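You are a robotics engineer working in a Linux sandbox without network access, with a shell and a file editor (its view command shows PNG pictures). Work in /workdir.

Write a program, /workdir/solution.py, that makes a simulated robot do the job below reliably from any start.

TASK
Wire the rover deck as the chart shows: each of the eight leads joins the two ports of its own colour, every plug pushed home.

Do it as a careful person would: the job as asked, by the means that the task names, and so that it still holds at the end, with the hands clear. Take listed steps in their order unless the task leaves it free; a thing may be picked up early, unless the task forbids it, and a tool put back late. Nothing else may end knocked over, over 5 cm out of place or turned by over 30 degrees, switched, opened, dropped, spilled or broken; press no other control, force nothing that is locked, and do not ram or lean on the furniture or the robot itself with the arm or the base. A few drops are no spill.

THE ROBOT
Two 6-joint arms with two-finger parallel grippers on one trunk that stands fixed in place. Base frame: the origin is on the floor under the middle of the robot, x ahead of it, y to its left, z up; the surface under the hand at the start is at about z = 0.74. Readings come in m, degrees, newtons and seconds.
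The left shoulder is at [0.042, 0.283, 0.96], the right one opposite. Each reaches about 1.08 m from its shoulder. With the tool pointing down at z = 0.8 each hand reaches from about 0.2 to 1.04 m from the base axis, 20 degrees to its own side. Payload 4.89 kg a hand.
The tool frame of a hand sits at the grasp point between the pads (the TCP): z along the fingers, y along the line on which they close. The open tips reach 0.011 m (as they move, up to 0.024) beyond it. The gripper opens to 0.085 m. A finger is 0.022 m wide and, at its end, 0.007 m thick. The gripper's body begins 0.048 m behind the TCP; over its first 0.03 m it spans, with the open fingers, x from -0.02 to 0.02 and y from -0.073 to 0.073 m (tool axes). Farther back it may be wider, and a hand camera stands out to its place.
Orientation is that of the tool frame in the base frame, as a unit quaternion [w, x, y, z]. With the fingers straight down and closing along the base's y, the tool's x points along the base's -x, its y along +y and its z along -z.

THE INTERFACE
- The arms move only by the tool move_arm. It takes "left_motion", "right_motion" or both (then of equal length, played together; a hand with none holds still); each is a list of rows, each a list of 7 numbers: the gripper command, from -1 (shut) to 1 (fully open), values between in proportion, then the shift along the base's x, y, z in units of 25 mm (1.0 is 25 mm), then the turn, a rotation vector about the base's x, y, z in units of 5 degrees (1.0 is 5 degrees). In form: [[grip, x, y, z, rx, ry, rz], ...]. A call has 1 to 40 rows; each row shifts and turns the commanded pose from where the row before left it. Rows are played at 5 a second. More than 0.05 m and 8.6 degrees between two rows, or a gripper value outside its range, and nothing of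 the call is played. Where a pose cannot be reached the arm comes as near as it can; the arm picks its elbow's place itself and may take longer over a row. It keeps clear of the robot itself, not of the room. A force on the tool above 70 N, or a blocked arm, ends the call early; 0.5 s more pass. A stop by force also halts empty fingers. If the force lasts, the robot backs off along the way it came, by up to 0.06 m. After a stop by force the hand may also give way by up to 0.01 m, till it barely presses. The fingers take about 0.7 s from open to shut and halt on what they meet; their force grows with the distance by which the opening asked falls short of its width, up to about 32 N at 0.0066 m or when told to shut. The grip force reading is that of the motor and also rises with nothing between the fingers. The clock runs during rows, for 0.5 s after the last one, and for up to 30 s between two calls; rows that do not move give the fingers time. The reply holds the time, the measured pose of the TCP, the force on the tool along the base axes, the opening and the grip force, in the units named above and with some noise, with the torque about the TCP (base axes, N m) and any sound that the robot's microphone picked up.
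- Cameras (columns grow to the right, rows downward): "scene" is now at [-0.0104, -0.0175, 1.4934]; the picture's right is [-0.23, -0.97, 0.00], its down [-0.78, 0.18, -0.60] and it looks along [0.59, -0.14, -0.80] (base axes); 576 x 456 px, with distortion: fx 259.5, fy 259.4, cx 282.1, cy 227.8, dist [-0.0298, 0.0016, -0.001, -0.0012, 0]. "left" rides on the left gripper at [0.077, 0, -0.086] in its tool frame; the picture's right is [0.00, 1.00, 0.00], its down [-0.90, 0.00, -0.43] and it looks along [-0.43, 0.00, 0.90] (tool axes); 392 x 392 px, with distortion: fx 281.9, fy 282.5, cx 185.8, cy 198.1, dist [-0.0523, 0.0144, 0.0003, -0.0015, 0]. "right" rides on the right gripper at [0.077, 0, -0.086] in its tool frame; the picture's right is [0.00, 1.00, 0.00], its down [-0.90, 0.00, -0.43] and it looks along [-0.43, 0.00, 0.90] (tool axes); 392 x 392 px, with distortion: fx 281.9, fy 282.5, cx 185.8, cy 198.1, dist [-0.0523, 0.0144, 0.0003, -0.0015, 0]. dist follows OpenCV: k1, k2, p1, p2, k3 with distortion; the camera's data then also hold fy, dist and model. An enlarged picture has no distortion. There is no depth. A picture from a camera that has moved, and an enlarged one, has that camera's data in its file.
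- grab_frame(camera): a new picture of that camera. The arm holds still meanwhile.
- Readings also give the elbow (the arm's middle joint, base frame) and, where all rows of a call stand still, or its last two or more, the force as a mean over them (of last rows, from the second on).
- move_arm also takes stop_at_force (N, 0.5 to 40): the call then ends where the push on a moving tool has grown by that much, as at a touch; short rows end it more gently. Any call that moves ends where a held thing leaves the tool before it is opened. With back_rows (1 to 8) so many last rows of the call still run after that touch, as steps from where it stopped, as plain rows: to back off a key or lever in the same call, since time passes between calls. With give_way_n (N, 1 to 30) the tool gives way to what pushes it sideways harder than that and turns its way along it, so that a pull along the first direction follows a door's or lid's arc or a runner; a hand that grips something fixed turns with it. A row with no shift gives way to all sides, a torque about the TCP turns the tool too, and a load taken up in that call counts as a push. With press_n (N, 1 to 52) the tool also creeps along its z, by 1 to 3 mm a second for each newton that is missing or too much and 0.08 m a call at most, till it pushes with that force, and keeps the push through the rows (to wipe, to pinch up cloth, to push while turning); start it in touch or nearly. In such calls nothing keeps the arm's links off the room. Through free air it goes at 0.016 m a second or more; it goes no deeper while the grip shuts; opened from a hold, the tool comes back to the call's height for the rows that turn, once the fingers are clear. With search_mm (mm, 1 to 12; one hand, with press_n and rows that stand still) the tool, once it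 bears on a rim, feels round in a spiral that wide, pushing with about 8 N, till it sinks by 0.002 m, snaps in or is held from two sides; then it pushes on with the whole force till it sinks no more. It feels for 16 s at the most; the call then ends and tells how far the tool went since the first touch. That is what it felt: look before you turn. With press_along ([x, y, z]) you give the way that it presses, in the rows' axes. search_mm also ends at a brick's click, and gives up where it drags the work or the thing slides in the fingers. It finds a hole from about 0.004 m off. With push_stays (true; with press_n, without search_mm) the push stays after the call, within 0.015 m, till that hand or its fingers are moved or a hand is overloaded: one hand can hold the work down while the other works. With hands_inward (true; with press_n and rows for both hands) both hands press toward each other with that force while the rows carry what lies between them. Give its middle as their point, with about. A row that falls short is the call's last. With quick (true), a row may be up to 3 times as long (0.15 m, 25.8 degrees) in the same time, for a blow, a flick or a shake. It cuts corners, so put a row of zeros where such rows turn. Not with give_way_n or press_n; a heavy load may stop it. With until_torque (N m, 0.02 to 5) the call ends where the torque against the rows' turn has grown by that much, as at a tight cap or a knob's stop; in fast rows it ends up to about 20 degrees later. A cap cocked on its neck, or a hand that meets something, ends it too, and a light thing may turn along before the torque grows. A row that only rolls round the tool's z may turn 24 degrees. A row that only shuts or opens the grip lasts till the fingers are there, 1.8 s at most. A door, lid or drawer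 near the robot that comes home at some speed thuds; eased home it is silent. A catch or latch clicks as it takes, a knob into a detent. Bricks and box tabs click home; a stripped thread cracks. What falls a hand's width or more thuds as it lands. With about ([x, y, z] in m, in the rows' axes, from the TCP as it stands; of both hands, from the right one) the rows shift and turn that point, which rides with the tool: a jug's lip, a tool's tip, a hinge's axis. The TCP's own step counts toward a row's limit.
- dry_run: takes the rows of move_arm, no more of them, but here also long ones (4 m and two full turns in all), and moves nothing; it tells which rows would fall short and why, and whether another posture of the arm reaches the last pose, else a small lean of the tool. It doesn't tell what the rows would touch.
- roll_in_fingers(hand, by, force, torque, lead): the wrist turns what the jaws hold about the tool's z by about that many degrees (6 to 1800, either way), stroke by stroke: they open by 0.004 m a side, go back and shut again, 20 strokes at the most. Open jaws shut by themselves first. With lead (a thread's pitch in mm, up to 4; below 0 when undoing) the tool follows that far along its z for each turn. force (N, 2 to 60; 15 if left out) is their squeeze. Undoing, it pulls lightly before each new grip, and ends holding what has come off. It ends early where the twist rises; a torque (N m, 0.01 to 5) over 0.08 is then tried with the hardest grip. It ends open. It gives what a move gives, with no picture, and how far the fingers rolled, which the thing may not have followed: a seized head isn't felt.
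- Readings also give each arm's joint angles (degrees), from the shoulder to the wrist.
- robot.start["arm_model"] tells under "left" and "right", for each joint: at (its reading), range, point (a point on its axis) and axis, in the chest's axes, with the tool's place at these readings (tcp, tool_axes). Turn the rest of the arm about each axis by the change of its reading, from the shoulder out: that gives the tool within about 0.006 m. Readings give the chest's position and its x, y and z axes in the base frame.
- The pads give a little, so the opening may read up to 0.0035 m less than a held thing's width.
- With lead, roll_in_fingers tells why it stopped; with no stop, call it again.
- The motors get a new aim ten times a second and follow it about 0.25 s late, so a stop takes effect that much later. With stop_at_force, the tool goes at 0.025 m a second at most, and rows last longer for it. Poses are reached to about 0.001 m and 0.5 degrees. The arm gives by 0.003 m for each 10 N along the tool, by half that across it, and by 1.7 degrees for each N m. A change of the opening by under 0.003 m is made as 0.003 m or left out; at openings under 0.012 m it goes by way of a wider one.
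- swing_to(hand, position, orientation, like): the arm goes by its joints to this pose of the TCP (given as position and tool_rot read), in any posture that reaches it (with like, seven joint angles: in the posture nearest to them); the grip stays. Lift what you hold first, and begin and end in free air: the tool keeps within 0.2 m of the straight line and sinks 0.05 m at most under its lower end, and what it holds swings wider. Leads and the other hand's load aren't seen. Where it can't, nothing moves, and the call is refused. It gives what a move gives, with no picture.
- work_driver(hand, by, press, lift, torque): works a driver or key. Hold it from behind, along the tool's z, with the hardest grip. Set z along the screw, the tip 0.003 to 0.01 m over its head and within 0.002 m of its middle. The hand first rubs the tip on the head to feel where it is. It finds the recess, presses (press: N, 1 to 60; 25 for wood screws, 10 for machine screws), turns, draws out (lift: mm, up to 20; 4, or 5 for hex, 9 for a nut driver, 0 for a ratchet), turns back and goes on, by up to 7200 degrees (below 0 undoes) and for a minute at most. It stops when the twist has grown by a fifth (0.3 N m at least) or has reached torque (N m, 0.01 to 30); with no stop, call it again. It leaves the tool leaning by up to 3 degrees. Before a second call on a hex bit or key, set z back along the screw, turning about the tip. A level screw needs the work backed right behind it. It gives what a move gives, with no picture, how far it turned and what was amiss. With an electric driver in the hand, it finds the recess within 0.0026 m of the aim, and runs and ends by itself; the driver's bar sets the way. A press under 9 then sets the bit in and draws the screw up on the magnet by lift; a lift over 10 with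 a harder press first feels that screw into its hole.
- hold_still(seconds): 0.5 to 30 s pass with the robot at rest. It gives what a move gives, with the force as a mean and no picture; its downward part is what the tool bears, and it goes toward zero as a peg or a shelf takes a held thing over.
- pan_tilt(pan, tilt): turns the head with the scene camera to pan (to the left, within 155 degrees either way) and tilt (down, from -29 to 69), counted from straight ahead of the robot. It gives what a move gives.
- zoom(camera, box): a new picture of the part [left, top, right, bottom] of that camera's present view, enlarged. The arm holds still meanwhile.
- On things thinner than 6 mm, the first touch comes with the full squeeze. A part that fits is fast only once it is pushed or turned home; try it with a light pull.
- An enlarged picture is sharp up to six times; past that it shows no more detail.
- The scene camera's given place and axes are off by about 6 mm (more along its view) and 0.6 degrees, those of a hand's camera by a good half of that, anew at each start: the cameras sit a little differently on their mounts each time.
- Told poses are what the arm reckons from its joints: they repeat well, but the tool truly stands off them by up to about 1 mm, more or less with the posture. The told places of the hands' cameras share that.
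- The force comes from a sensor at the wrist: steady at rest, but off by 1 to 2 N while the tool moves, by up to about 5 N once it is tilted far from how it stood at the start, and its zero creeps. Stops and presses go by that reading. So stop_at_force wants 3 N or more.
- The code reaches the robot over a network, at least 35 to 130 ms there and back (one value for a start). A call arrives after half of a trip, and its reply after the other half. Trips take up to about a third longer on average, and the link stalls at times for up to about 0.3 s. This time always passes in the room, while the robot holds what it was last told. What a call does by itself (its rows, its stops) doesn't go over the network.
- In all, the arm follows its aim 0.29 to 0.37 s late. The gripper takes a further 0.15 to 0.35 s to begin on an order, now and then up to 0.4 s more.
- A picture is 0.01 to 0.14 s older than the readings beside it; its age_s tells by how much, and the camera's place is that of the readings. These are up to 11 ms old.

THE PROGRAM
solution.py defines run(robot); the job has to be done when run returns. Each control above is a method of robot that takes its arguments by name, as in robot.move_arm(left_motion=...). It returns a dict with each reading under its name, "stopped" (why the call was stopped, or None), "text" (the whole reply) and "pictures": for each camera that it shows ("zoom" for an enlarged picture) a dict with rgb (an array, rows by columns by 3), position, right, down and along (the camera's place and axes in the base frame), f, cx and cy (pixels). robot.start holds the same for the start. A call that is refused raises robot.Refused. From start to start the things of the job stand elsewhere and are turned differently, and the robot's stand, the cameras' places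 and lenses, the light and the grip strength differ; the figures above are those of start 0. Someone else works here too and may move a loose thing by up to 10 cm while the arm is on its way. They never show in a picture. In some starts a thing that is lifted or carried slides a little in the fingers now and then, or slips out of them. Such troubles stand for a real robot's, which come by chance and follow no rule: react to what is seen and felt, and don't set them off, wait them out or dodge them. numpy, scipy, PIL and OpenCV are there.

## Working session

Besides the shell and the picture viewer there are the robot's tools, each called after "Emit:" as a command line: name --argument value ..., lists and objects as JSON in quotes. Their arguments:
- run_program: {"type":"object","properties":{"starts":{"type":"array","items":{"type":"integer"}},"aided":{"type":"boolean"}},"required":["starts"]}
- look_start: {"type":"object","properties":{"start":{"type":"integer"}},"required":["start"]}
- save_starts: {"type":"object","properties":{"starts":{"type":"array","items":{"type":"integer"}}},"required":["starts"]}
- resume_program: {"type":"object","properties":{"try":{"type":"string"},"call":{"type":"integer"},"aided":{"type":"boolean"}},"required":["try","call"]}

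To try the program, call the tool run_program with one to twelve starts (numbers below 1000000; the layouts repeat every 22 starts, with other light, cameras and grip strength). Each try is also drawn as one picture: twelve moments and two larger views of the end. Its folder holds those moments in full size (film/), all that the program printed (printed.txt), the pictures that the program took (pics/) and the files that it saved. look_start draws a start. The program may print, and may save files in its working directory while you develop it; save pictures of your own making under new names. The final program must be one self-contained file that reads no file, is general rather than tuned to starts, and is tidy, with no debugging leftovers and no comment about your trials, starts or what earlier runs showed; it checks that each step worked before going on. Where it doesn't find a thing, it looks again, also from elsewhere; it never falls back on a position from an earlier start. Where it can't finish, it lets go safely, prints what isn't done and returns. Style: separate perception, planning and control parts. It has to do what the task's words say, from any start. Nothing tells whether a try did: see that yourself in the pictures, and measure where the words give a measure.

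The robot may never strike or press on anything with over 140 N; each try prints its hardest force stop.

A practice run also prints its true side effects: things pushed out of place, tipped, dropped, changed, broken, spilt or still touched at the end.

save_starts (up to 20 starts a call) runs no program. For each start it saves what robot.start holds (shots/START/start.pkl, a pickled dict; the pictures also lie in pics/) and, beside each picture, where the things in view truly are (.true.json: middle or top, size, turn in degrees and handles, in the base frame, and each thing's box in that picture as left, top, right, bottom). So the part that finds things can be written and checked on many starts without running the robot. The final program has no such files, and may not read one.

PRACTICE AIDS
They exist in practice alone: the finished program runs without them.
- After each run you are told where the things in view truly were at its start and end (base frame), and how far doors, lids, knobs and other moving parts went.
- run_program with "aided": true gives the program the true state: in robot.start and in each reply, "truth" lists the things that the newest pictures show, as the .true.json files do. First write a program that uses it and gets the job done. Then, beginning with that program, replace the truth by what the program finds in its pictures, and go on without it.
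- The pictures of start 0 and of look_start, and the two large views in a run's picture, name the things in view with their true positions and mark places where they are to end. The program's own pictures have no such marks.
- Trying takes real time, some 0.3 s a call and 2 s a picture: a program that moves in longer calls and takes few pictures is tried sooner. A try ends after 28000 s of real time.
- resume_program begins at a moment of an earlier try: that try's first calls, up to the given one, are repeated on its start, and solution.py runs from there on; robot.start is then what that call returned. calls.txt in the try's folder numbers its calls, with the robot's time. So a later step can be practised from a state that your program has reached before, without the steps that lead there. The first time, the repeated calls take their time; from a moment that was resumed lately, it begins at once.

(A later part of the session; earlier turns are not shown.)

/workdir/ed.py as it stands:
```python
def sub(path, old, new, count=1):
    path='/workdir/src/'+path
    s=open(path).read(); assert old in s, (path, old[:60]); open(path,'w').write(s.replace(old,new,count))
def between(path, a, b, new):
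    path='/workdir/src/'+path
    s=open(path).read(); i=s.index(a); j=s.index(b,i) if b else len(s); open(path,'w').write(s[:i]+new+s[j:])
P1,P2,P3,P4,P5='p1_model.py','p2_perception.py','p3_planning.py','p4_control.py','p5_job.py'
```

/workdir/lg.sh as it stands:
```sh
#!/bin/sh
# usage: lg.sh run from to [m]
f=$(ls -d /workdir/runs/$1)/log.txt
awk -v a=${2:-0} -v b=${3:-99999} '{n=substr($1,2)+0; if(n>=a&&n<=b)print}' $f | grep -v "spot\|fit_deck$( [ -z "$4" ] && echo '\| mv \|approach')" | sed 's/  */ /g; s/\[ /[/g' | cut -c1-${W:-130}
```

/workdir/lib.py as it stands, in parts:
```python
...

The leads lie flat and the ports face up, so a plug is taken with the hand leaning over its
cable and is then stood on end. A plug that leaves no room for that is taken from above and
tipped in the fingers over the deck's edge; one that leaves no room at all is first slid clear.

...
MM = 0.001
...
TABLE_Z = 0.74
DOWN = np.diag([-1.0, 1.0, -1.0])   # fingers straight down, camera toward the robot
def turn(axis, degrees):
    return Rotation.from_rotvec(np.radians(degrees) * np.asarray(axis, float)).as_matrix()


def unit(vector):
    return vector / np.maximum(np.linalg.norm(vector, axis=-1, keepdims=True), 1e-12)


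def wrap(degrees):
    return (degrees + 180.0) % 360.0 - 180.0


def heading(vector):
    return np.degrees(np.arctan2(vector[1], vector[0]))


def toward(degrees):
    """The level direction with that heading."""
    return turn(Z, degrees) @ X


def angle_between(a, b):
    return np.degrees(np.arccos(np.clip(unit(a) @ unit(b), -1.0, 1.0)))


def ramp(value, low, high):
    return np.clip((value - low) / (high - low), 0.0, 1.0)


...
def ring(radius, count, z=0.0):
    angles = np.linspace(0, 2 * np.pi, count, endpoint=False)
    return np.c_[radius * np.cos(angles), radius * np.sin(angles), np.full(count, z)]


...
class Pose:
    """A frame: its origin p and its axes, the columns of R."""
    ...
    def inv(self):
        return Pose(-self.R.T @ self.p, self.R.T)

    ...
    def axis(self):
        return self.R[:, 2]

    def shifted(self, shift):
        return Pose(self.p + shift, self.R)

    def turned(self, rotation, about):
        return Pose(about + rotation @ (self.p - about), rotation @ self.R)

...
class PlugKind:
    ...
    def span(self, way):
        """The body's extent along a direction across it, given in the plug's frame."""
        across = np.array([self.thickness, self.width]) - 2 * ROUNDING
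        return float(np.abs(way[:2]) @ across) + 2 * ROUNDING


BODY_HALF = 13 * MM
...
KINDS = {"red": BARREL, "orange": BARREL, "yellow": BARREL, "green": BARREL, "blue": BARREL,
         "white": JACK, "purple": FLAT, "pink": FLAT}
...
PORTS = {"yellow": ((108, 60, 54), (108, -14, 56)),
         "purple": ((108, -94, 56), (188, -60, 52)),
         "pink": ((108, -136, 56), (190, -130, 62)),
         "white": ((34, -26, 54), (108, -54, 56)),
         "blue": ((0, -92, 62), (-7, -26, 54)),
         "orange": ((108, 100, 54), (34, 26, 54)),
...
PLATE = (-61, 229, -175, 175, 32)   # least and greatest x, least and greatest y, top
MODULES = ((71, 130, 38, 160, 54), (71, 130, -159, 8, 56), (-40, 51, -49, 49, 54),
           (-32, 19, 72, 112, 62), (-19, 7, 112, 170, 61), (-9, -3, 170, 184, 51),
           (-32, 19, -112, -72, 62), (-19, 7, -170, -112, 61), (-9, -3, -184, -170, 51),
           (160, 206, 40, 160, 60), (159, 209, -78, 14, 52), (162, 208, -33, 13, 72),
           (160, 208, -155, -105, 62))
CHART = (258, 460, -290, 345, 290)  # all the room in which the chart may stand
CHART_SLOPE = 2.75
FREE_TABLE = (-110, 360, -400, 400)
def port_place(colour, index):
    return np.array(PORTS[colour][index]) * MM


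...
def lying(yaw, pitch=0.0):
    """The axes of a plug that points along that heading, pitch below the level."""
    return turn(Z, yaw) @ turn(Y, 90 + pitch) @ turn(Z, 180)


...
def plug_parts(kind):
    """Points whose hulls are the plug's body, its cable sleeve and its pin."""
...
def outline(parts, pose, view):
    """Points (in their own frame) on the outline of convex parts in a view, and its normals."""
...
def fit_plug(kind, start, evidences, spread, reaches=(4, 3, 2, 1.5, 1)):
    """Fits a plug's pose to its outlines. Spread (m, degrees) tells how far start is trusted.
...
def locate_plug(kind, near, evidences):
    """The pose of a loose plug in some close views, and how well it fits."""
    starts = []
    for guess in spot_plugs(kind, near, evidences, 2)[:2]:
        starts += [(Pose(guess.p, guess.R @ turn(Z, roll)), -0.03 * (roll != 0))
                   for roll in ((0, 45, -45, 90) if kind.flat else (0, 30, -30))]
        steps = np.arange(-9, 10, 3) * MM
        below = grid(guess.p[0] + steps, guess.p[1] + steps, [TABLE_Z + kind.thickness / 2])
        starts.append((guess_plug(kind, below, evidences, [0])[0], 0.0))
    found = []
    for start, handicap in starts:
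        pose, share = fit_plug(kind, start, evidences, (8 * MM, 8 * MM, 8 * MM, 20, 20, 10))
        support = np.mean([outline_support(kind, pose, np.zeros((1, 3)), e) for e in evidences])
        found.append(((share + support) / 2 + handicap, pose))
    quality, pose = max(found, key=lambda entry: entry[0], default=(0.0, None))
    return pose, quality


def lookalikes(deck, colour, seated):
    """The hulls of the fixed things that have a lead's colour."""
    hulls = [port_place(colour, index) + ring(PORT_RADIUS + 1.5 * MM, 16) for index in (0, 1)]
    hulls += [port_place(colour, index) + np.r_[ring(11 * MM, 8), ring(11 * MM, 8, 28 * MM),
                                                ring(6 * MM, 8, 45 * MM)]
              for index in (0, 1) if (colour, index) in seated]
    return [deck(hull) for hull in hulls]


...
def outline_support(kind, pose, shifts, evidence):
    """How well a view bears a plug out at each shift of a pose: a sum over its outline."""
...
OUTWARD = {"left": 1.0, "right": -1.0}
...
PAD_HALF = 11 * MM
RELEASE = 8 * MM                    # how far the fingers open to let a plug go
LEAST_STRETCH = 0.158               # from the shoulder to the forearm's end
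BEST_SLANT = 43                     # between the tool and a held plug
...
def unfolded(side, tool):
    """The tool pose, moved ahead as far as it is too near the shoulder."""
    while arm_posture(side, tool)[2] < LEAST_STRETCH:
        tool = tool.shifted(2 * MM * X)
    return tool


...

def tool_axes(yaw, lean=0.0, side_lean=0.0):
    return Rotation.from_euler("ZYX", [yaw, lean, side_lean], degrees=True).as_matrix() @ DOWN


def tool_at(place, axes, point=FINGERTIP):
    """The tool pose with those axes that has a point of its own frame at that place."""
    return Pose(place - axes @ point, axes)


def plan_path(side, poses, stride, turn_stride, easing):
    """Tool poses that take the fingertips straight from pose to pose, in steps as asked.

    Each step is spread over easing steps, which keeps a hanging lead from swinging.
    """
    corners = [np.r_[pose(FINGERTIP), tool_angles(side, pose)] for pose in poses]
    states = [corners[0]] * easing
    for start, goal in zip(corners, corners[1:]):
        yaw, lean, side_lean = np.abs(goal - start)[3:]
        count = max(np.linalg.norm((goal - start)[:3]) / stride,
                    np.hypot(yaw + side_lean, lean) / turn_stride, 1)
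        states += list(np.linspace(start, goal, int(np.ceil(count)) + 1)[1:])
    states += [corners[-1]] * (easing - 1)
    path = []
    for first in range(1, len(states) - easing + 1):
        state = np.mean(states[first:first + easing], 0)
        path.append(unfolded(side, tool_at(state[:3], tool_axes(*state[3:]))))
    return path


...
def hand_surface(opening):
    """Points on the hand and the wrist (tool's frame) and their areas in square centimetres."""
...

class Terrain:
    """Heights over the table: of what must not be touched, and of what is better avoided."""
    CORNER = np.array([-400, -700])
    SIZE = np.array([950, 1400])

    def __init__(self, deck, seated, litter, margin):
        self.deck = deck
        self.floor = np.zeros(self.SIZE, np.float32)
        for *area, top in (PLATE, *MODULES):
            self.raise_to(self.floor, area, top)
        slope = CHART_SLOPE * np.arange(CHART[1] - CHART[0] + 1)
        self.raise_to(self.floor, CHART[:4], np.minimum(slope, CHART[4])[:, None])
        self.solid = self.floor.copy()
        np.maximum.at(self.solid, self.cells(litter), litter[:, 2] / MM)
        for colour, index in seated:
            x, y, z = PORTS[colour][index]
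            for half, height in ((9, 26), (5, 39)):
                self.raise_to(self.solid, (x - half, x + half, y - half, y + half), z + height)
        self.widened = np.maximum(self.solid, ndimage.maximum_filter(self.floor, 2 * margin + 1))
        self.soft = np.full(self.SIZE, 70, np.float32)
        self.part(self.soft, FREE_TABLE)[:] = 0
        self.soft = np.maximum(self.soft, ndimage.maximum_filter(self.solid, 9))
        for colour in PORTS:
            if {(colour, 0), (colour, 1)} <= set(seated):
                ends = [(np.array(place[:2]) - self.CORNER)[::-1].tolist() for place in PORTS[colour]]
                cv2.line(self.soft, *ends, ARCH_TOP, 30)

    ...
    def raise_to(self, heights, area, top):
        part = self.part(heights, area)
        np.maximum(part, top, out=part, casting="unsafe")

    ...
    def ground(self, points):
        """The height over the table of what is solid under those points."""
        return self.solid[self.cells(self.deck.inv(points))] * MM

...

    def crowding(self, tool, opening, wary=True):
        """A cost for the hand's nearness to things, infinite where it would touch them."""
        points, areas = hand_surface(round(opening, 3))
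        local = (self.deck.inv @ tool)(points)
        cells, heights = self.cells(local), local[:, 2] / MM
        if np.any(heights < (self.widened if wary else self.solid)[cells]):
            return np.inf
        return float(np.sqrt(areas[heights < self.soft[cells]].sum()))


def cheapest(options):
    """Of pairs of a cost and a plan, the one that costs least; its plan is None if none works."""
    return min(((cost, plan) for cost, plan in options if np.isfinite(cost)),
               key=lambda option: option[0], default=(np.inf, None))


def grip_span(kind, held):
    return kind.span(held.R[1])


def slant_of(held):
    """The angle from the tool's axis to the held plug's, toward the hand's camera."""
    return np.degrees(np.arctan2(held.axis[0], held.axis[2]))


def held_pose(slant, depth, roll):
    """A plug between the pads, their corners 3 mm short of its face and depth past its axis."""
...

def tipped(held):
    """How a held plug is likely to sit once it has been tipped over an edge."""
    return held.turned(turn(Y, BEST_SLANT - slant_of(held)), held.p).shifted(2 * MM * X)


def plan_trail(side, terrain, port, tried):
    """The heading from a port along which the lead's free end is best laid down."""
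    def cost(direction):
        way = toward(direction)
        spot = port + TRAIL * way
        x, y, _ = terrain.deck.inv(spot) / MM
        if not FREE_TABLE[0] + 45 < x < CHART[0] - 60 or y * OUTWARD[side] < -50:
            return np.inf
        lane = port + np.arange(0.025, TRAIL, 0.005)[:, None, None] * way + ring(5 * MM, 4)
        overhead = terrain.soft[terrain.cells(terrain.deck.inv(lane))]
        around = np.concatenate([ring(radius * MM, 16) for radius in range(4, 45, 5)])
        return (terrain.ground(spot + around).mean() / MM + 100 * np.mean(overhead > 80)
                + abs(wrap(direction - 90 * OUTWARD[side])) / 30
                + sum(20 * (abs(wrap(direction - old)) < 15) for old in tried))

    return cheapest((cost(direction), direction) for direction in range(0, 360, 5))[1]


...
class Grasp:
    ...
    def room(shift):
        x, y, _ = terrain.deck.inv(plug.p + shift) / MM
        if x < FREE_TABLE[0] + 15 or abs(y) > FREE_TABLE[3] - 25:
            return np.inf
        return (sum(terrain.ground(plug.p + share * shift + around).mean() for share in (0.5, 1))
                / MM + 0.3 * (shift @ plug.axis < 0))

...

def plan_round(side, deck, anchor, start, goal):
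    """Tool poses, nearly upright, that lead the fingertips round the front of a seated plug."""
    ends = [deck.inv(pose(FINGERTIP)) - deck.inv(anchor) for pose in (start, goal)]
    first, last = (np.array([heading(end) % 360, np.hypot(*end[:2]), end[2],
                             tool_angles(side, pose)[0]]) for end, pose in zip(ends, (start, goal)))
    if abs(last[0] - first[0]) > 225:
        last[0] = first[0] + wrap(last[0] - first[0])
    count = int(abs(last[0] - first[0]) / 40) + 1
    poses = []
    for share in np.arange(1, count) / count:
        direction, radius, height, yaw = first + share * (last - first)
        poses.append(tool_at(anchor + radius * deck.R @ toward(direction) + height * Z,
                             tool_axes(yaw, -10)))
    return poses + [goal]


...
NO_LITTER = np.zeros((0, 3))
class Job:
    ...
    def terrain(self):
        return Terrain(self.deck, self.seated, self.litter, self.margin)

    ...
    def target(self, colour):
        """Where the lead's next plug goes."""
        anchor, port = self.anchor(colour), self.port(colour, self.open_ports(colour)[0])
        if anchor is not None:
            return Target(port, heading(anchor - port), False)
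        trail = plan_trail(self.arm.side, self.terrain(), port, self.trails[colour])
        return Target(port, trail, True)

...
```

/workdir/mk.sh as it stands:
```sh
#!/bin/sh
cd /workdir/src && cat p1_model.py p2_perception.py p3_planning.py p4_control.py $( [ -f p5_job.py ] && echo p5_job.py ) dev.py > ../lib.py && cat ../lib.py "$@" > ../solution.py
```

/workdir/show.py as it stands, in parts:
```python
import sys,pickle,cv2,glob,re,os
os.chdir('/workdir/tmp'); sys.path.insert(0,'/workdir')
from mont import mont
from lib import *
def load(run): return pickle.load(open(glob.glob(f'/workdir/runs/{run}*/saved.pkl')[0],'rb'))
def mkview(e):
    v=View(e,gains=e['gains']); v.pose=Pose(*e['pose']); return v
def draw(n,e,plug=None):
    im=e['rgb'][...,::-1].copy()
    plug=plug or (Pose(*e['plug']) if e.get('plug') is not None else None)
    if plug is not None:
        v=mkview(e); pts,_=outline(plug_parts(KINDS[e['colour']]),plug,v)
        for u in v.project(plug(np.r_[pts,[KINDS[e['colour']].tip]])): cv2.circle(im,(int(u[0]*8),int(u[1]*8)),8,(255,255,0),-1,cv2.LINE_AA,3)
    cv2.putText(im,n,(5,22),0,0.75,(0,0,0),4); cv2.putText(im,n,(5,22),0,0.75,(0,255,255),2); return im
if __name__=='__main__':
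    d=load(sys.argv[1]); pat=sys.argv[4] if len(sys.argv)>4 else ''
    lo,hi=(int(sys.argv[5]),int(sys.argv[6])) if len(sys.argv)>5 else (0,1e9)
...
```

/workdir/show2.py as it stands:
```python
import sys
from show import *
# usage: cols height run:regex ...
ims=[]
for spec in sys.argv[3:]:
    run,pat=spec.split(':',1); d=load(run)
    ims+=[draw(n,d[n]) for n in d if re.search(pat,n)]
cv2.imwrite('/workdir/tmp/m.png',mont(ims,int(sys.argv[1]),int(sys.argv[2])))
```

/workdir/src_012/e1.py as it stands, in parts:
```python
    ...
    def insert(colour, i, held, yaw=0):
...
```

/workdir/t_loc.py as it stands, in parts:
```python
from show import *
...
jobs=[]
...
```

View /workdir/tmp/m.png

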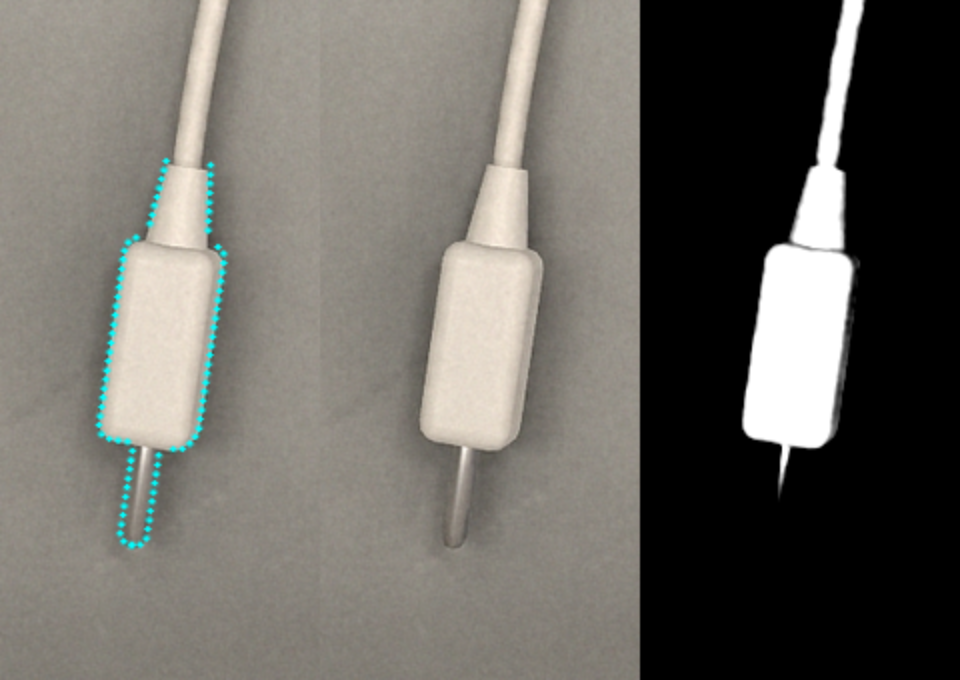

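```bash
cd /workdir && cat > e.py <<'E'
from ed import *
between(P2,"    found = []\n    for start, handicap","def lookalikes",'''    found = []
    for start, handicap in starts:
        pose, share = fit_plug(kind, start, evidences, (8 * MM, 8 * MM, 8 * MM, 20, 20, 10))
        support = np.mean([outline_support(kind, pose, np.zeros((1, 3)), e) for e in evidences])
        length = sum(len(outline(plug_parts(kind), pose, e.view)[0]) for e in evidences)
        quality = (share + support) / 2
        found.append(((quality + handicap - 0.3) * length, pose, quality))
    return max(found, key=lambda entry: entry[0], default=(0.0, None, 0.0))[1:]


''')
sub(P1,'''CHART = (258, 460, -290, 345, 290)  # all the room in which the chart may stand
''','''CLUTTER = ((-45, 140, -700, -402, 75), (-80, 250, 435, 700, 40))
CHART_FOOT = 258
CHARTS = ((CHART_FOOT, 460, -290, 345, 290), (245, 460, -700, -420, 290), (258, 460, 500, 700, 290))
''')
between(P1,"The leads lie flat and the ports","\n\nParts:","""The leads lie flat and the ports face up, so a plug is taken with the hand leaning over its
cable and is then stood on end. A plug that leaves no room for that is first pinched from above
and moved to a freer place.""")

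between(P3,"LEAST_STRETCH =","def tool_axes",'''STRETCHES = (0.158, 0.79)           # from the shoulder to the forearm's end
BEST_SLANT = 43                     # between the tool and a held plug
ARCH_TOP = 180                      # of a finished lead, in millimetres over the table
TRAIL = 0.145                       # how far from its port a lead's free plug comes to rest


class Posture:
    """How an arm stands with its tool at a pose."""
    UPPER_ARM, FOREARM = 0.425, 0.392

    def __init__(self, side, tool):
        shoulder = np.array([0.06, 0.42 * OUTWARD[side], 0.96])
        wrist = tool.p - 0.242 * tool.axis - shoulder
        offset = np.degrees(np.arcsin(min(1.0, 0.134 / np.hypot(*wrist[:2]))))
        self.plane = heading(wrist) + OUTWARD[side] * offset
        ahead, across, _ = turn(Z, self.plane).T
        link = unit(np.cross(across, tool.axis))
        end = wrist + 0.1 * link - (wrist @ across) * across
        self.roll = heading(link @ tool.R)
        self.sideways = abs(tool.axis @ across)
        self.stretch = np.linalg.norm(end)
        self.housings = shoulder + np.array([wrist, wrist + 0.1 * link, end])
        cosine = (self.FOREARM ** 2 + end @ end - self.UPPER_ARM ** 2) / (
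            2 * self.FOREARM * self.stretch)
        self.bend = np.degrees(np.arctan2(end @ ahead, end[2]) + np.arccos(np.clip(cosine, -1, 1))
                               + np.arctan2(-link[2], -link @ ahead))

    @property
    def possible(self):
        return (abs(self.roll) < 171 and self.bend < 262 and self.sideways < 0.9
                and STRETCHES[0] < self.stretch < STRETCHES[1])


def reachable(side, *tools):
    return all(Posture(side, tool).possible for tool in tools)


def within_stretch(side, tool):
    """The tool pose, moved along x as far as it is too near the shoulder or too far from it."""
    for _ in range(100):
        stretch = Posture(side, tool).stretch
        if STRETCHES[0] < stretch < STRETCHES[1]:
            break
        tool = tool.shifted(np.sign(np.mean(STRETCHES) - stretch) * 2 * MM * X)
    return tool


def tool_angles(side, tool):
    """Yaw, lean and side lean of the tool, the yaw counted the way the wrist can get there."""
    yaw, lean, side_lean = Rotation.from_matrix(tool.R @ DOWN).as_euler("ZYX", degrees=True)
    posture = Posture(side, tool)
    wound = posture.plane + posture.roll
    return np.array([wound + wrap(yaw - wound), lean, side_lean])


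''')
sub(P3,"path.append(unfolded(side,","path.append(within_stretch(side,")
between(P3,"class Terrain","        self.solid = self.floor.copy()",'''class Terrain:
    """Heights over the table: of what an arm must not touch, and of what it had better avoid."""
    CORNER = np.array([-400, -700])
    SIZE = np.array([950, 1401])
    HOUSING = np.concatenate([ring(0.068 * np.sin(angle), 14, -0.068 * np.cos(angle))
                              for angle in np.radians([12, 35, 60, 90])])

    def __init__(self, side, deck, seated, litter, margin):
        self.side, self.deck = side, deck
        self.floor = np.zeros(self.SIZE, np.float32)
        for *area, top in (PLATE, *MODULES, *CLUTTER):
            self.raise_to(self.floor, area, top)
        for *area, top in CHARTS:
            slope = CHART_SLOPE * np.arange(area[1] - area[0] + 1)
            self.raise_to(self.floor, area, np.minimum(slope, top)[:, None])
''')
between(P3,"    def crowding","def cheapest",'''    def crowding(self, tool, opening, wary=True):
        """A cost for the arm's nearness to things: infinite where it touches or does not reach."""
        posture = Posture(self.side, tool)
        if not posture.possible:
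            return np.inf
        points, areas = hand_surface(round(opening, 3))
        housings = (self.deck.inv(posture.housings)[:, None] + self.HOUSING).reshape(-1, 3)
        local = np.r_[(self.deck.inv @ tool)(points), housings]
        areas = np.r_[areas, np.full(len(housings), 4.0)]
        cells, heights = self.cells(local), local[:, 2] / MM
        if np.any(heights < (self.widened if wary else self.solid)[cells]):
            return np.inf
        return float(np.sqrt(areas[heights < self.soft[cells]].sum()))

    def clutter_at(self, spot):
        """The mean height, in millimetres, of what stands around a spot."""
        around = np.concatenate([ring(radius * MM, 16) for radius in range(4, 45, 5)])
        return self.ground(spot + around).mean() / MM


''')
between(P3,"def tipped","def plan_trail","""def squared(held):
    \"\"\"A plug's pose once the pads have turned it to lie flat against them.\"\"\"
    upright = turn(Y, slant_of(held))
    roll = heading(upright.T @ held.R[:, 0])
    return Pose(held.p, upright @ turn(Z, 90 * round(roll / 90)))


""")
between(P3,"def plan_trail","def plan_round",'''def plan_trail(terrain, port, tried):
    """The heading from a port along which the lead's free end is best laid down."""
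    outward = OUTWARD[terrain.side]

    def cost(direction):
        way = toward(direction)
        spot = port + TRAIL * way
        x, y, _ = terrain.deck.inv(spot) / MM
        if not FREE_TABLE[0] + 45 < x < CHART_FOOT - 60 or y * outward < -50:
            return np.inf
        lane = port + np.arange(0.025, TRAIL, 0.005)[:, None, None] * way + ring(5 * MM, 4)
        overhead = terrain.soft[terrain.cells(terrain.deck.inv(lane))]
        return (terrain.clutter_at(spot) + 100 * np.mean(overhead > 80)
                + abs(wrap(direction - 90 * outward)) / 30
                + sum(20 * (abs(wrap(direction - old)) < 15) for old in tried))

    return cheapest((cost(direction), direction) for direction in range(0, 360, 5))[1]


@dataclass(frozen=True, eq=False)
class Target:
    """A port, the heading along which the cable is to leave it, and if its far end is loose."""
    port: np.ndarray
    cable_heading: float
    trailing: bool


def plan_insertion(terrain, kind, held, target):
    """The cost and the tool pose that seat a held plug, the hand leaning away from the cable."""
    def option(yaw):
        tool = Pose(target.port + BODY_HALF * Z, terrain.deck.R @ tool_axes(yaw)) @ held.inv
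        cost = terrain.crowding(tool, grip_span(kind, held) + RELEASE, wary=False)
        if np.isinf(cost) or not reachable(terrain.side, tool.shifted(0.03 * Z)):
            return np.inf, None
        from_cable = abs(wrap(heading(-tool.axis) - target.cable_heading))
        return (cost + 8 * ramp(from_cable, 90, 30)
                + (4 if target.trailing else 1) * ramp(from_cable, 180, 90)
                + 3 * (not reachable(terrain.side, tool.shifted(-0.04 * tool.axis)))
                + (Posture(terrain.side, tool).roll / 90) ** 2), tool

    return cheapest(map(option, range(0, 360, 180 if kind.flat else 15)))


def plan_approach(terrain, held, opening, seat, trail):
    """Tool poses that set a hanging lead's free end down beside the deck and draw it inward.

    The cable keeps some of its bend away from the hand, so the plug is tilted against that.
    """
    way, lean, port = toward(trail), toward(heading(-seat.axis)), seat(held.p)
    runs = np.arange(0.05, 0.15, 0.01)
    run = max(runs[terrain.ground(port + runs[:, None] * way) > 0.02], default=runs[0])
    heights = np.arange(0.03, 0.15, 0.01)

    def option(along, across, swivel):
        tilt = along * way + across * (lean - (lean @ way) * way)
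        tool = seat.turned(turn(np.cross(Z, unit(tilt)), np.linalg.norm(tilt)) @ turn(Z, swivel),
                           port)
        low = next((height for height in heights if all(
            np.isfinite(terrain.crowding(tool.shifted(out * way + (height - 0.012) * Z), opening))
            for out in np.arange(0, run / 2, 0.012))), heights[-1])
        poses = [tool.shifted(out * way + height * Z) for out, height in (
            (run + 0.05, 0.15), (run, max(low, 0.09)), (run / 2, low + 0.01), (0.008, low))]
        possible = np.isfinite(sum(terrain.crowding(pose, opening) for pose in poses))
        return (abs(swivel) / 3 - along - across / 2 + low / 0.004 if possible else np.inf), poses

    return cheapest(option(*choice)
                    for choice in product((30, 20, 10, 0), (18, 0), (0, -30, 30)))[1]


@dataclass(frozen=True)
class Grasp:
    tool: Pose
    held: Pose
    opening: float

    @property
    def up(self):
        """The steepest way up that keeps what lies between the pads clear of them."""
        across = self.tool.R[:, 1]
        return unit(Z - (Z @ across) * across)

    def backed_off(self, distance):
        """The tool on its way in: from above, or along its axis where the cable is above."""
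        forward = (self.tool @ self.held).axis
        return self.tool.shifted(distance * max(self.up, -self.tool.axis, key=forward.dot))

    def crowding(self, terrain):
        """The terrain's cost for the grasp, infinite where its way in is not free."""
        cost = terrain.crowding(self.tool, self.opening)
        free = np.isfinite(cost) and all(
            np.isfinite(terrain.crowding(self.backed_off(distance), self.opening))
            for distance in (0.012, 0.03, 0.06))
        return cost if free else np.inf


def plan_grasp(terrain, kind, plug, target):
    """The cost and the grasp by which a plug is best taken to be put into a port."""
    @lru_cache(maxsize=None)
    def seating_cost(slant, face):
        return min(plan_insertion(terrain, kind, held_pose(slant, 6 * MM, face), target)[0], 99)

    def option(face, skew, slant, depth, gap):
        held = held_pose(slant, depth * MM, face + skew)
        grasp = Grasp(plug @ held.inv, held, grip_span(kind, held) + 2 * gap * MM)
        steepness = -grasp.tool.axis[2]
        cost = grasp.crowding(terrain) if steepness > 0.5 else np.inf
        if np.isinf(cost):
            return cost, None
        later = (seating_cost(slant + 3, face % 180 * kind.flat)
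                 - min(seating_cost(BEST_SLANT, 0), 15))
        return (cost + later + abs(slant - BEST_SLANT) / 8 + abs(skew) / 4 + abs(depth - 7) / 4
                + 2 * max(3 - depth, 0) + 12 / gap ** 2 + 2 * (1 - steepness)), grasp

    skews = (0, -8, 8) if kind.flat else (0, -15, 15, -30, 30)
    depths = (8, kind.thickness / 2 / MM - 1.2, 1.5)
    return cheapest(option(*choice) for choice in product(
        (0, 90, 180, 270), skews, (35, 40, 45, 50, 55, 60), depths, (6, 4, 2.5)))


def plan_pinch(terrain, kind, plug):
    """The cost and the grasp, from above and on any part, by which a plug can just be moved."""
    def option(along, yaw, lean, side_lean, gap):
        axes = tool_axes(heading(plug.axis) + yaw, lean, side_lean)
        on_body = abs(along) * MM < BODY_HALF + PAD_HALF
        width = (kind.span(plug.R.T @ axes[:, 1]) if on_body
                 else kind.pin_width if along > 0 else 2 * kind.sleeve_radii[0])
        opening = width + 2 * gap * MM
        tool = tool_at(plug(along * MM * Z) + 6 * MM * axes[:, 2], axes)
        rise = max(TABLE_Z + 1.2 * MM - tool(hand_surface(round(opening, 3))[0])[:, 2].min(), 0)
        tool = tool.shifted(rise / tool.axis[2] * tool.axis)
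        grasp = Grasp(tool, tool.inv @ plug, opening)
        if rise > (8 if on_body else 5) * MM:
            return np.inf, None
        return (grasp.crowding(terrain) + (along / 12) ** 2 + abs(lean) / 20 + abs(side_lean) / 8
                + (rise / (3 * MM)) ** 2 + 8 / gap ** 2
                + (Posture(terrain.side, tool).roll / 120) ** 2), grasp

    places = (0, 9, -9, 18, -18, 25, -25) if abs(plug.axis[2]) < 0.4 else (0, -9)
    return cheapest(option(*choice) for choice in product(
        places, (0, 180), (0, -20, 20), (0, -10, 10, -20, 20), (5, 3, 1.8)))


def plan_drag(terrain, pinch):
    """The level shift that takes a pinched plug over the table to where it has the most room."""
    plug = pinch.tool @ pinch.held

    def cost(shift):
        x, y, _ = terrain.deck.inv(plug.p + shift) / MM
        way = [pinch.tool.shifted(share * shift + 4 * MM * Z) for share in np.arange(1, 7) / 6]
        if (not FREE_TABLE[0] + 15 < x < CHART_FOOT - 25 or abs(y) > FREE_TABLE[3] - 40
                or any(np.isinf(terrain.crowding(pose, pinch.opening)) for pose in way)):
            return np.inf
        return (sum(terrain.clutter_at(plug(back * Z) + shift) for back in (0, -0.04, -0.08))
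                + (shift @ plug.axis < 0) - abs(y) / 200)

    shifts = [0.06 * toward(direction) for direction in range(0, 360, 15)]
    return cheapest((cost(shift), shift) for shift in shifts)[1]


def plan_laying(terrain, kind, held, opening, lanes):
    """Tool poses that lay a held plug down, pin first, at the end of the best of some lanes.

    A lane is the pair of places where the plug starts to sink and where it is to lie.
    """
    def option(start, end, swivel, pitch):
        direction = heading(end - start) + swivel
        lean = np.clip(90 - pitch - abs(slant_of(held)), 0, 50) * np.sign(slant_of(held))
        axes = tool_axes(direction - 180 * (slant_of(held) > 0), lean)
        tool = tool_at(end, axes, held.p)
        points = np.r_[tool(hand_surface(round(opening, 3))[0]),
                       (tool @ held)(np.concatenate(plug_parts(kind)))]
        tool = tool.shifted((np.max(TABLE_Z + terrain.ground(points) - points[:, 2]) + 0.006) * Z)
        poses = tool_at(start, axes, held.p), tool.shifted(0.03 * Z), tool
        return (sum(terrain.crowding(pose, opening, wary=False) for pose in poses)
                + np.mean([terrain.clutter_at(spot) for spot in np.linspace(start, end, 8)])
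                + terrain.clutter_at(end) + abs(swivel) / 20 + pitch / 20), poses

    return cheapest(option(*lane, swivel, pitch) for lane in lanes
                    for swivel in (0, -45, 45, -90, 90) for pitch in (10, 45))[1]


def plan_showing(terrain, held, opening, spots, cable_heading, eye):
    """Tool poses that show the held plug's side to the camera at eye, the best first."""
    options = []
    for spot, yaw, side_lean in product(spots, range(0, 360, 15), (-35, -22, 22, 35)):
        tool = tool_at(spot, tool_axes(yaw, 0, side_lean), held.p)
        off_side = 90 - abs(angle_between(eye - spot, tool.R[:, 1]) - 90)
        if off_side < 35:
            options.append((terrain.crowding(tool, opening) + off_side / 8
                            + abs(wrap(yaw - cable_heading)) / 20, tool))
    return [tool for cost, tool in sorted(options, key=lambda o: o[0]) if np.isfinite(cost)]


''')
E
python3 e.py && ./mk.sh && OMP_NUM_THREADS=1 python3 t_loc.py 012_start30 012_start4 | cut -c1-170; cat > t_plan.py <<'E'
import os,sys,pickle,time
os.chdir('/workdir/tmp'); sys.path.insert(0,'/workdir')
from lib import *
import multiprocessing as mp
def job(dp):
    deck=Pose(np.r_[dp,0.74],np.eye(3)); seated=set(); lines=['deck %s'%(dp,)]
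    for colour in PORTS:
        side='left' if PORTS[colour][0][1]>0 else 'right'; kind=KINDS[colour]
        for i in (0,1):
            t0=time.time(); T=Terrain(side,deck,seated,NO_LITTER,2); port=deck(port_place(colour,i))
            ch=plan_trail(T,port,()) if i==0 else heading(deck(port_place(colour,0))-port)
            tg=Target(port,ch,i==0); out=[]
            for a,face in ((40,0),(50,0),(62,0))+(((45,90),) if kind.flat else ()):
                h=held_pose(a,5*MM,face)
                c,tool=plan_insertion(T,kind,h,tg); out.append('%.0f@%s'%(c,tool and round(heading(-tool.axis))))
                if a==40 and i==0:
                    ps=plan_approach(T,h,kind.width,tool,ch); ap=ps and ('tilt %.0f low %.0f'%(angle_between((ps[0]@h).axis,-Z),(ps[-1].p-tool.p)[2]/MM))
            if i==1:
                a0=deck(port_place(colour,0)); p=a0+0.145*toward(trail); p[2]=0.74+T.ground(p+0.02*toward(trail))+0.016
                c,g=plan_grasp(T,kind,Pose(p,lying(trail,35)@turn(Z,25)),tg); out.append('grasp %.1f'%c)
            else: trail=ch; out.append(str(ap))
            out=' '.join(['%s%d %d:'%(colour,i,round(ch))]+out+['%.0fs'%(time.time()-t0)])
            if i: lines[-1]+=' || '+out
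            else: lines.append(out)
            seated.add((colour,i))
    return '\n'.join(lines)
with mp.Pool(2) as P: print('\n'.join(P.map(job,((0.371,0.078),(0.378,-0.132),(0.582,-0.068),(0.48,-0.03))[:int(sys.argv[1])])))
E
OMP_NUM_THREADS=1 python3 t_plan.py 4
```

```text
82 mean time 0.30537361633486865
yellow [89, 91, 92, 92]
purple [80, 82, 84, 84, 84, 85, 85, 86, 87, 87]
pink [82, 84, 85, 86, 86, 88, 88]
white [37, 57, 66, 67, 69, 73, 79, 81, 81, 83, 83, 83, 84]
blue [0, 0, 0, 83, 89, 90, 90, 90, 91, 91, 91, 91, 93, 93]
orange [85, 87, 88, 89, 89, 89, 90, 91, 91]
red [56, 58, 64, 83, 85, 86, 87, 87, 87, 88, 91, 91]
green [81, 81, 83, 84, 84, 85, 85, 86, 86, 86, 86, 88, 88]
start30 485 white 0.83 [ 0.8 -215. 5.9] yaw -113 pitch 2 roll -1 <- [ 1.1 -214.2 9. ] yaw -114 pitch -30 roll -3
start30 489 white 0.66 [ 151.8 -272.4 5.2] yaw 55 pitch 3 roll 6 <- [ 151.1 -272.8 10.4] yaw 56 pitch -17 roll -2
start30 513 white 0.85 [ 106.1 -262.4 4. ] yaw 87 pitch 8 roll 1 <- [ 105.3 -260.9 14. ] yaw 81 pitch 54 roll 8
start30 526 white 0.83 [ 105.1 -262. 3.2] yaw 87 pitch 5 roll 2 <- [ 104.7 -262.4 6.4] yaw 90 pitch -22 roll 2
start30 530 white 0.81 [ 105.1 -262.2 4.1] yaw 87 pitch 7 roll 2 <- [ 104.3 -260.5 14.5] yaw 80 pitch 56 roll 9
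start30 547 white 0.82 [ 107.7 -262.5 4.2] yaw 85 pitch 7 roll 2 <- [ 107.2 -262.3 10.1] yaw 82 pitch 37 roll 5
start4 319 blue 0.93 [ -9.2 -255.4 4.6] yaw -106 pitch 12 roll -2 <- [ -9.3 -255.2 6.9] yaw -108 pitch -3 roll -2
start4 455 orange 0.85 [141. 283. 3.4] yaw -78 pitch 6 roll -5 <- [140.8 283.7 5.7] yaw -81 pitch -34 roll -4
start4 459 orange 0.88 [141.1 282.9 4.1] yaw -79 pitch -2 roll -6 <- [140.7 283.9 6.8] yaw -82 pitch -35 roll -5
start4 528 red 0.91 [-85.6 314.9 8.6] yaw -92 pitch 6 roll 12 <- [-85.9 314.9 12.9] yaw -88 pitch 31 roll -22
start4 541 red 0.86 [-95.4 306.3 9.1] yaw -100 pitch 8 roll 10 <- [-95.5 306.3 11.1] yaw -97 pitch 27 roll -23
start4 558 red 0.56 [-67.1 465.1 10.7] yaw 86 pitch 46 roll 2 <- [-39.5 460.7 18.4] yaw -79 pitch 55 roll -12
deck (0.371, 0.078)
yellow0 90: 2@-90 2@-90 13@105 tilt 30 low 37 0s || yellow1 90: 1@-180 1@-180 inf@None grasp 2.8 1s
purple0 270: 4@-180 4@-180 inf@None 13@-90 tilt 35 low 32 0s || purple1 -157: 17@-180 18@-180 inf@None 5@-90 grasp 3.3 0s
pink0 270: 4@-180 4@-180 inf@None 13@-90 tilt 35 low 22 0s || pink1 -176: 21@-180 21@-180 inf@None 2@-90 grasp -8.5 0s
white0 230: 5@105 5@135 10@150 tilt 33 low 29 0s || white1 159: 9@-180 9@-180 inf@None grasp inf 0s
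blue0 270: 4@150 5@135 5@120 tilt 34 low 28 0s || blue1 -84: 1@-180 2@120 4@120 grasp 1.1 1s
orange0 90: 4@-180 4@-180 13@105 tilt 30 low 33 0s || orange1 45: 1@150 4@165 inf@None grasp -0.0 1s
red0 90: 6@165 5@-180 14@105 tilt 30 low 21 0s || red1 176: 3@75 3@75 3@75 grasp 1.1 1s
green0 90: 3@-150 6@-150 9@-120 tilt 34 low 33 0s || green1 84: 1@-180 6@-180 10@-165 grasp 1.1 0s
deck (0.378, -0.132)
yellow0 90: 3@-90 3@-90 12@90 tilt 30 low 37 0s || yellow1 90: 1@-180 1@-180 inf@None grasp 3.1 0s
purple0 270: 4@-180 4@-180 inf@None 14@-90 tilt 30 low 33 0s || purple1 -157: 17@-180 18@-180 inf@None 5@-90 grasp 3.2 0s
pink0 270: 4@-180 7@-180 inf@None 14@-90 tilt 30 low 33 0s || pink1 -176: 21@-180 21@-180 inf@None 3@-90 grasp -7.8 0s
white0 230: 4@105 5@135 9@150 tilt 33 low 29 0s || white1 159: 9@-180 9@-180 inf@None grasp inf 0s
blue0 270: 3@150 5@135 4@120 tilt 30 low 36 0s || blue1 -84: 1@-180 2@120 3@120 grasp 1.8 0s
orange0 90: 4@-180 4@-180 13@90 tilt 35 low 42 0s || orange1 45: 1@150 1@150 13@150 grasp 1.0 1s
red0 90: 6@165 6@-180 13@90 tilt 35 low 40 0s || red1 176: 2@75 2@75 2@90 grasp 1.0 1s
green0 90: 4@-150 7@-150 9@-120 tilt 34 low 28 0s || green1 84: 1@-180 6@-180 10@-165 grasp 1.1 1s
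deck (0.582, -0.068)
yellow0 90: 2@-105 3@-105 13@90 tilt 30 low 37 0s || yellow1 90: 1@-165 1@-180 inf@None grasp 2.7 0s
purple0 270: 4@-180 4@-180 inf@None 13@-90 tilt 35 low 32 0s || purple1 -157: 17@-180 18@-180 inf@None 5@-90 grasp 3.2 0s
pink0 270: 4@-180 4@-180 inf@None 13@-90 tilt 35 low 22 0s || pink1 -176: 21@-180 21@-180 inf@None 3@-90 grasp -8.1 0s
white0 230: 4@105 5@135 17@150 tilt 33 low 29 0s || white1 159: 9@-180 9@-180 inf@None grasp inf 0s
blue0 270: 3@150 4@135 4@120 tilt 34 low 28 0s || blue1 -84: 1@165 2@120 3@120 grasp 1.1 1s
orange0 90: 4@-180 4@-180 12@105 tilt 35 low 42 0s || orange1 45: 1@150 1@150 17@165 grasp 1.0 1s
red0 90: 6@165 5@-180 12@105 tilt 35 low 30 0s || red1 176: 2@75 2@75 3@90 grasp 1.1 1s
green0 90: 3@-150 6@-150 8@-120 tilt 34 low 28 0s || green1 84: 1@-180 6@-180 10@-150 grasp 1.1 1s
deck (0.48, -0.03)
yellow0 90: 2@-90 2@-90 12@105 tilt 30 low 37 0s || yellow1 90: 1@-180 1@-180 inf@None grasp 2.8 0s
purple0 270: 4@-180 4@-180 inf@None 13@-90 tilt 35 low 32 0s || purple1 -157: 17@-180 18@-180 inf@None 5@-90 grasp 3.2 0s
pink0 270: 4@-180 4@-180 inf@None 13@-90 tilt 35 low 22 0s || pink1 -176: 21@-180 21@-180 inf@None 3@-90 grasp -8.2 0s
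white0 230: 4@105 5@135 9@150 tilt 33 low 29 0s || white1 159: 9@-180 9@-180 inf@None grasp inf 0s
blue0 270: 3@150 5@135 4@120 tilt 34 low 28 0s || blue1 -84: 1@-180 2@120 3@120 grasp 1.1 1s
orange0 90: 4@-180 4@-180 12@105 tilt 35 low 42 0s || orange1 45: 1@150 1@150 17@165 grasp 1.0 1s
red0 90: 6@165 5@-180 13@105 tilt 35 low 30 0s || red1 176: 2@75 3@75 3@90 grasp 1.1 1s
green0 90: 3@-150 6@-150 9@-120 tilt 34 low 28 0s || green1 84: 1@-180 6@-180 10@-150 grasp 1.1 1s
```

```bash
cd /workdir && for r in 2 4 30; do echo "-- $r"; W=110 ./lg.sh 012_start$r | awk '/PLUG white/{f=1} /PLUG blue/{f=0} f' | head -22; done; python3 show2.py 4 420 '012_start2:2[0-2].*wide1' '012_start4:21.*wide1' '012_start30:end' '012_start2:end'
```

```text
-- 2
[220] ==== PLUG white [0, 1] 515.8
[228] located white [40. -185.1 5.7] yaw 171 pitch -2 roll -5 0.779
[228] grasp inf None
[232] located white [-3.2 -124. 44.1] yaw 88 pitch -9 roll -26 0.769
[236] located white [14.6 -443.8 14.7] yaw 78 pitch 69 roll 10 0.534
[240] located white [15.5 -443.8 7.8] yaw 75 pitch 69 roll 17 0.547
[240] slide [36.28 -41.34 0. ]
[251] located white [40.9 -186.1 4.5] yaw 172 pitch 0 roll -1 0.804
[251] grasp inf None
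[251] slide [36.78 -40.89 0. ]
[262] located white [43.2 -185.7 5.7] yaw 173 pitch 1 roll -2 0.811
[262] grasp inf None
[262] slide [37.12 -40.58 0. ]
[273] located white [44.7 -188.5 4.9] yaw 175 pitch 1 roll -1 0.811
[273] grasp inf None
[273] TROUBLE white no plug of the lead can be taken
[273] ==== PLUG white [0, 1] 601.4
[281] located white [44.7 -189.3 6.2] yaw 177 pitch -2 roll -11 0.799
[281] grasp inf None
[285] located white [-4.1 -123.3 57.8] yaw 89 pitch -22 roll -18 0.826
[289] located white [15.6 -443.6 7.3] yaw 70 pitch 74 roll 21 0.576
[293] located white [15.8 -471. 6.1] yaw 70 pitch 73 roll 22 0.588
-- 4
[173] ==== PLUG white [0, 1] 349.0
[181] located white [11.8 -443.2 11.7] yaw 72 pitch 70 roll 19 0.552
[185] located white [198. -278. 5.4] yaw -5 pitch 4 roll -4 0.788
[185] grasp 1.84 ('c(-3.7,24.5) a45 r0', 24, [176.0, 45.0, 0.0])
[189] insertion 4.862 cable 230 lean 105
[192] truth [([-68, -147, 234], 33)]
[194] truth [([-63, -201, 14], 59), ([31, -33, 95], 33)]
[196] gap1 [-0.51 1.85 4.34] 4 
[197] gap2 [-0.52 1.86 4.36] 
[202] measured c(-3.7,24.5) a45 r0 -> c(-3.7,24.5) a45 r0 [0.15 0.15]
[202] insertion 4.862 cable 230 lean 105
[204] truth [([-69, -148, 235], 34)]
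[206] truth [([-67, -195, 14], 59), ([31, -31, 95], 34)]
[208] gap1 [-0.32 1.84 1.61] 4 snap
[210] ==== PLUG white [1] 437.6
[218] located white [-42.7 -195.9 16.9] yaw -113 pitch 43 roll -10 0.927
[218] grasp 1.805 ('c(-3.7,24.5) a45 r0', 20, [60.0, 1.0, -7.0])
[225] measured c(-3.7,24.5) a45 r0 -> c(-2.9,25.1) a54 r0 [0.09 0.24]
[228] measured c(-3.7,24.5) a45 r0 -> c(-2.9,25.1) a51 r0 [0.25 0.31]
[228] insertion 10.0 cable 160 lean -180
[231] gap1 [-0.14 -0.31 5.18] 2 
[232] gap2 [-0.41 -0.38 1. ] snap
-- 30
[420] ==== PLUG white [0, 1] 1033.6
[428] located white [59.4 -229.5 3.8] yaw -171 pitch 3 roll -3 0.792
[428] grasp 5.07 ('c(-1.7,24.7) a55 r0', 17, [9.0, 35.0, 0.0])
[432] insertion 5.465 cable 230 lean 135
[434] truth [([-67, -149, 235], 34), ([-94, -196, 67], 2)]
[436] truth [([30, -31, 104], 34)]
[437] TROUBLE white the right hand did not arrive: out of reach
[440] ==== PLUG white [0, 1] 1085.8
[448] located white [-5.9 -218.3 5.4] yaw -135 pitch -1 roll 5 0.873
[448] grasp 21.113 ('c(1.0,22.5) a90 r15', 19, [44.0, 0.0, 15.0])
[452] located white [155.7 -285.6 4.7] yaw 26 pitch 3 roll 0 0.883
[452] grasp 1.839 ('c(-3.7,24.5) a45 r0', 24, [-154.0, 45.0, 0.0])
[456] insertion 4.855 cable 230 lean 105
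[458] truth [([-103, -188, 84], 44), ([-68, -149, 235], 33)]
[460] truth [([-68, -147, 6], 89), ([29, -32, 95], 33)]
[462] gap1 [-0.25 0.39 5.09] 3 poppop
[463] gap2 [-0.2 0.58 5.07] poppop
[468] measured c(-3.7,24.5) a45 r0 -> c(-4.1,24.2) a45 r0 [-0.02 0.2 ]
[471] measured c(-3.7,24.5) a45 r0 -> c(-4.3,25.3) a45 r0 [-0.06 0.1 ]
[474] measured c(-3.7,24.5) a45 r0 -> c(-4.7,25.1) a45 r0 [-0.01 0.19]
[474] TROUBLE white the held plug does not show
[477] ==== PLUG white [0, 1] 1159.1
```

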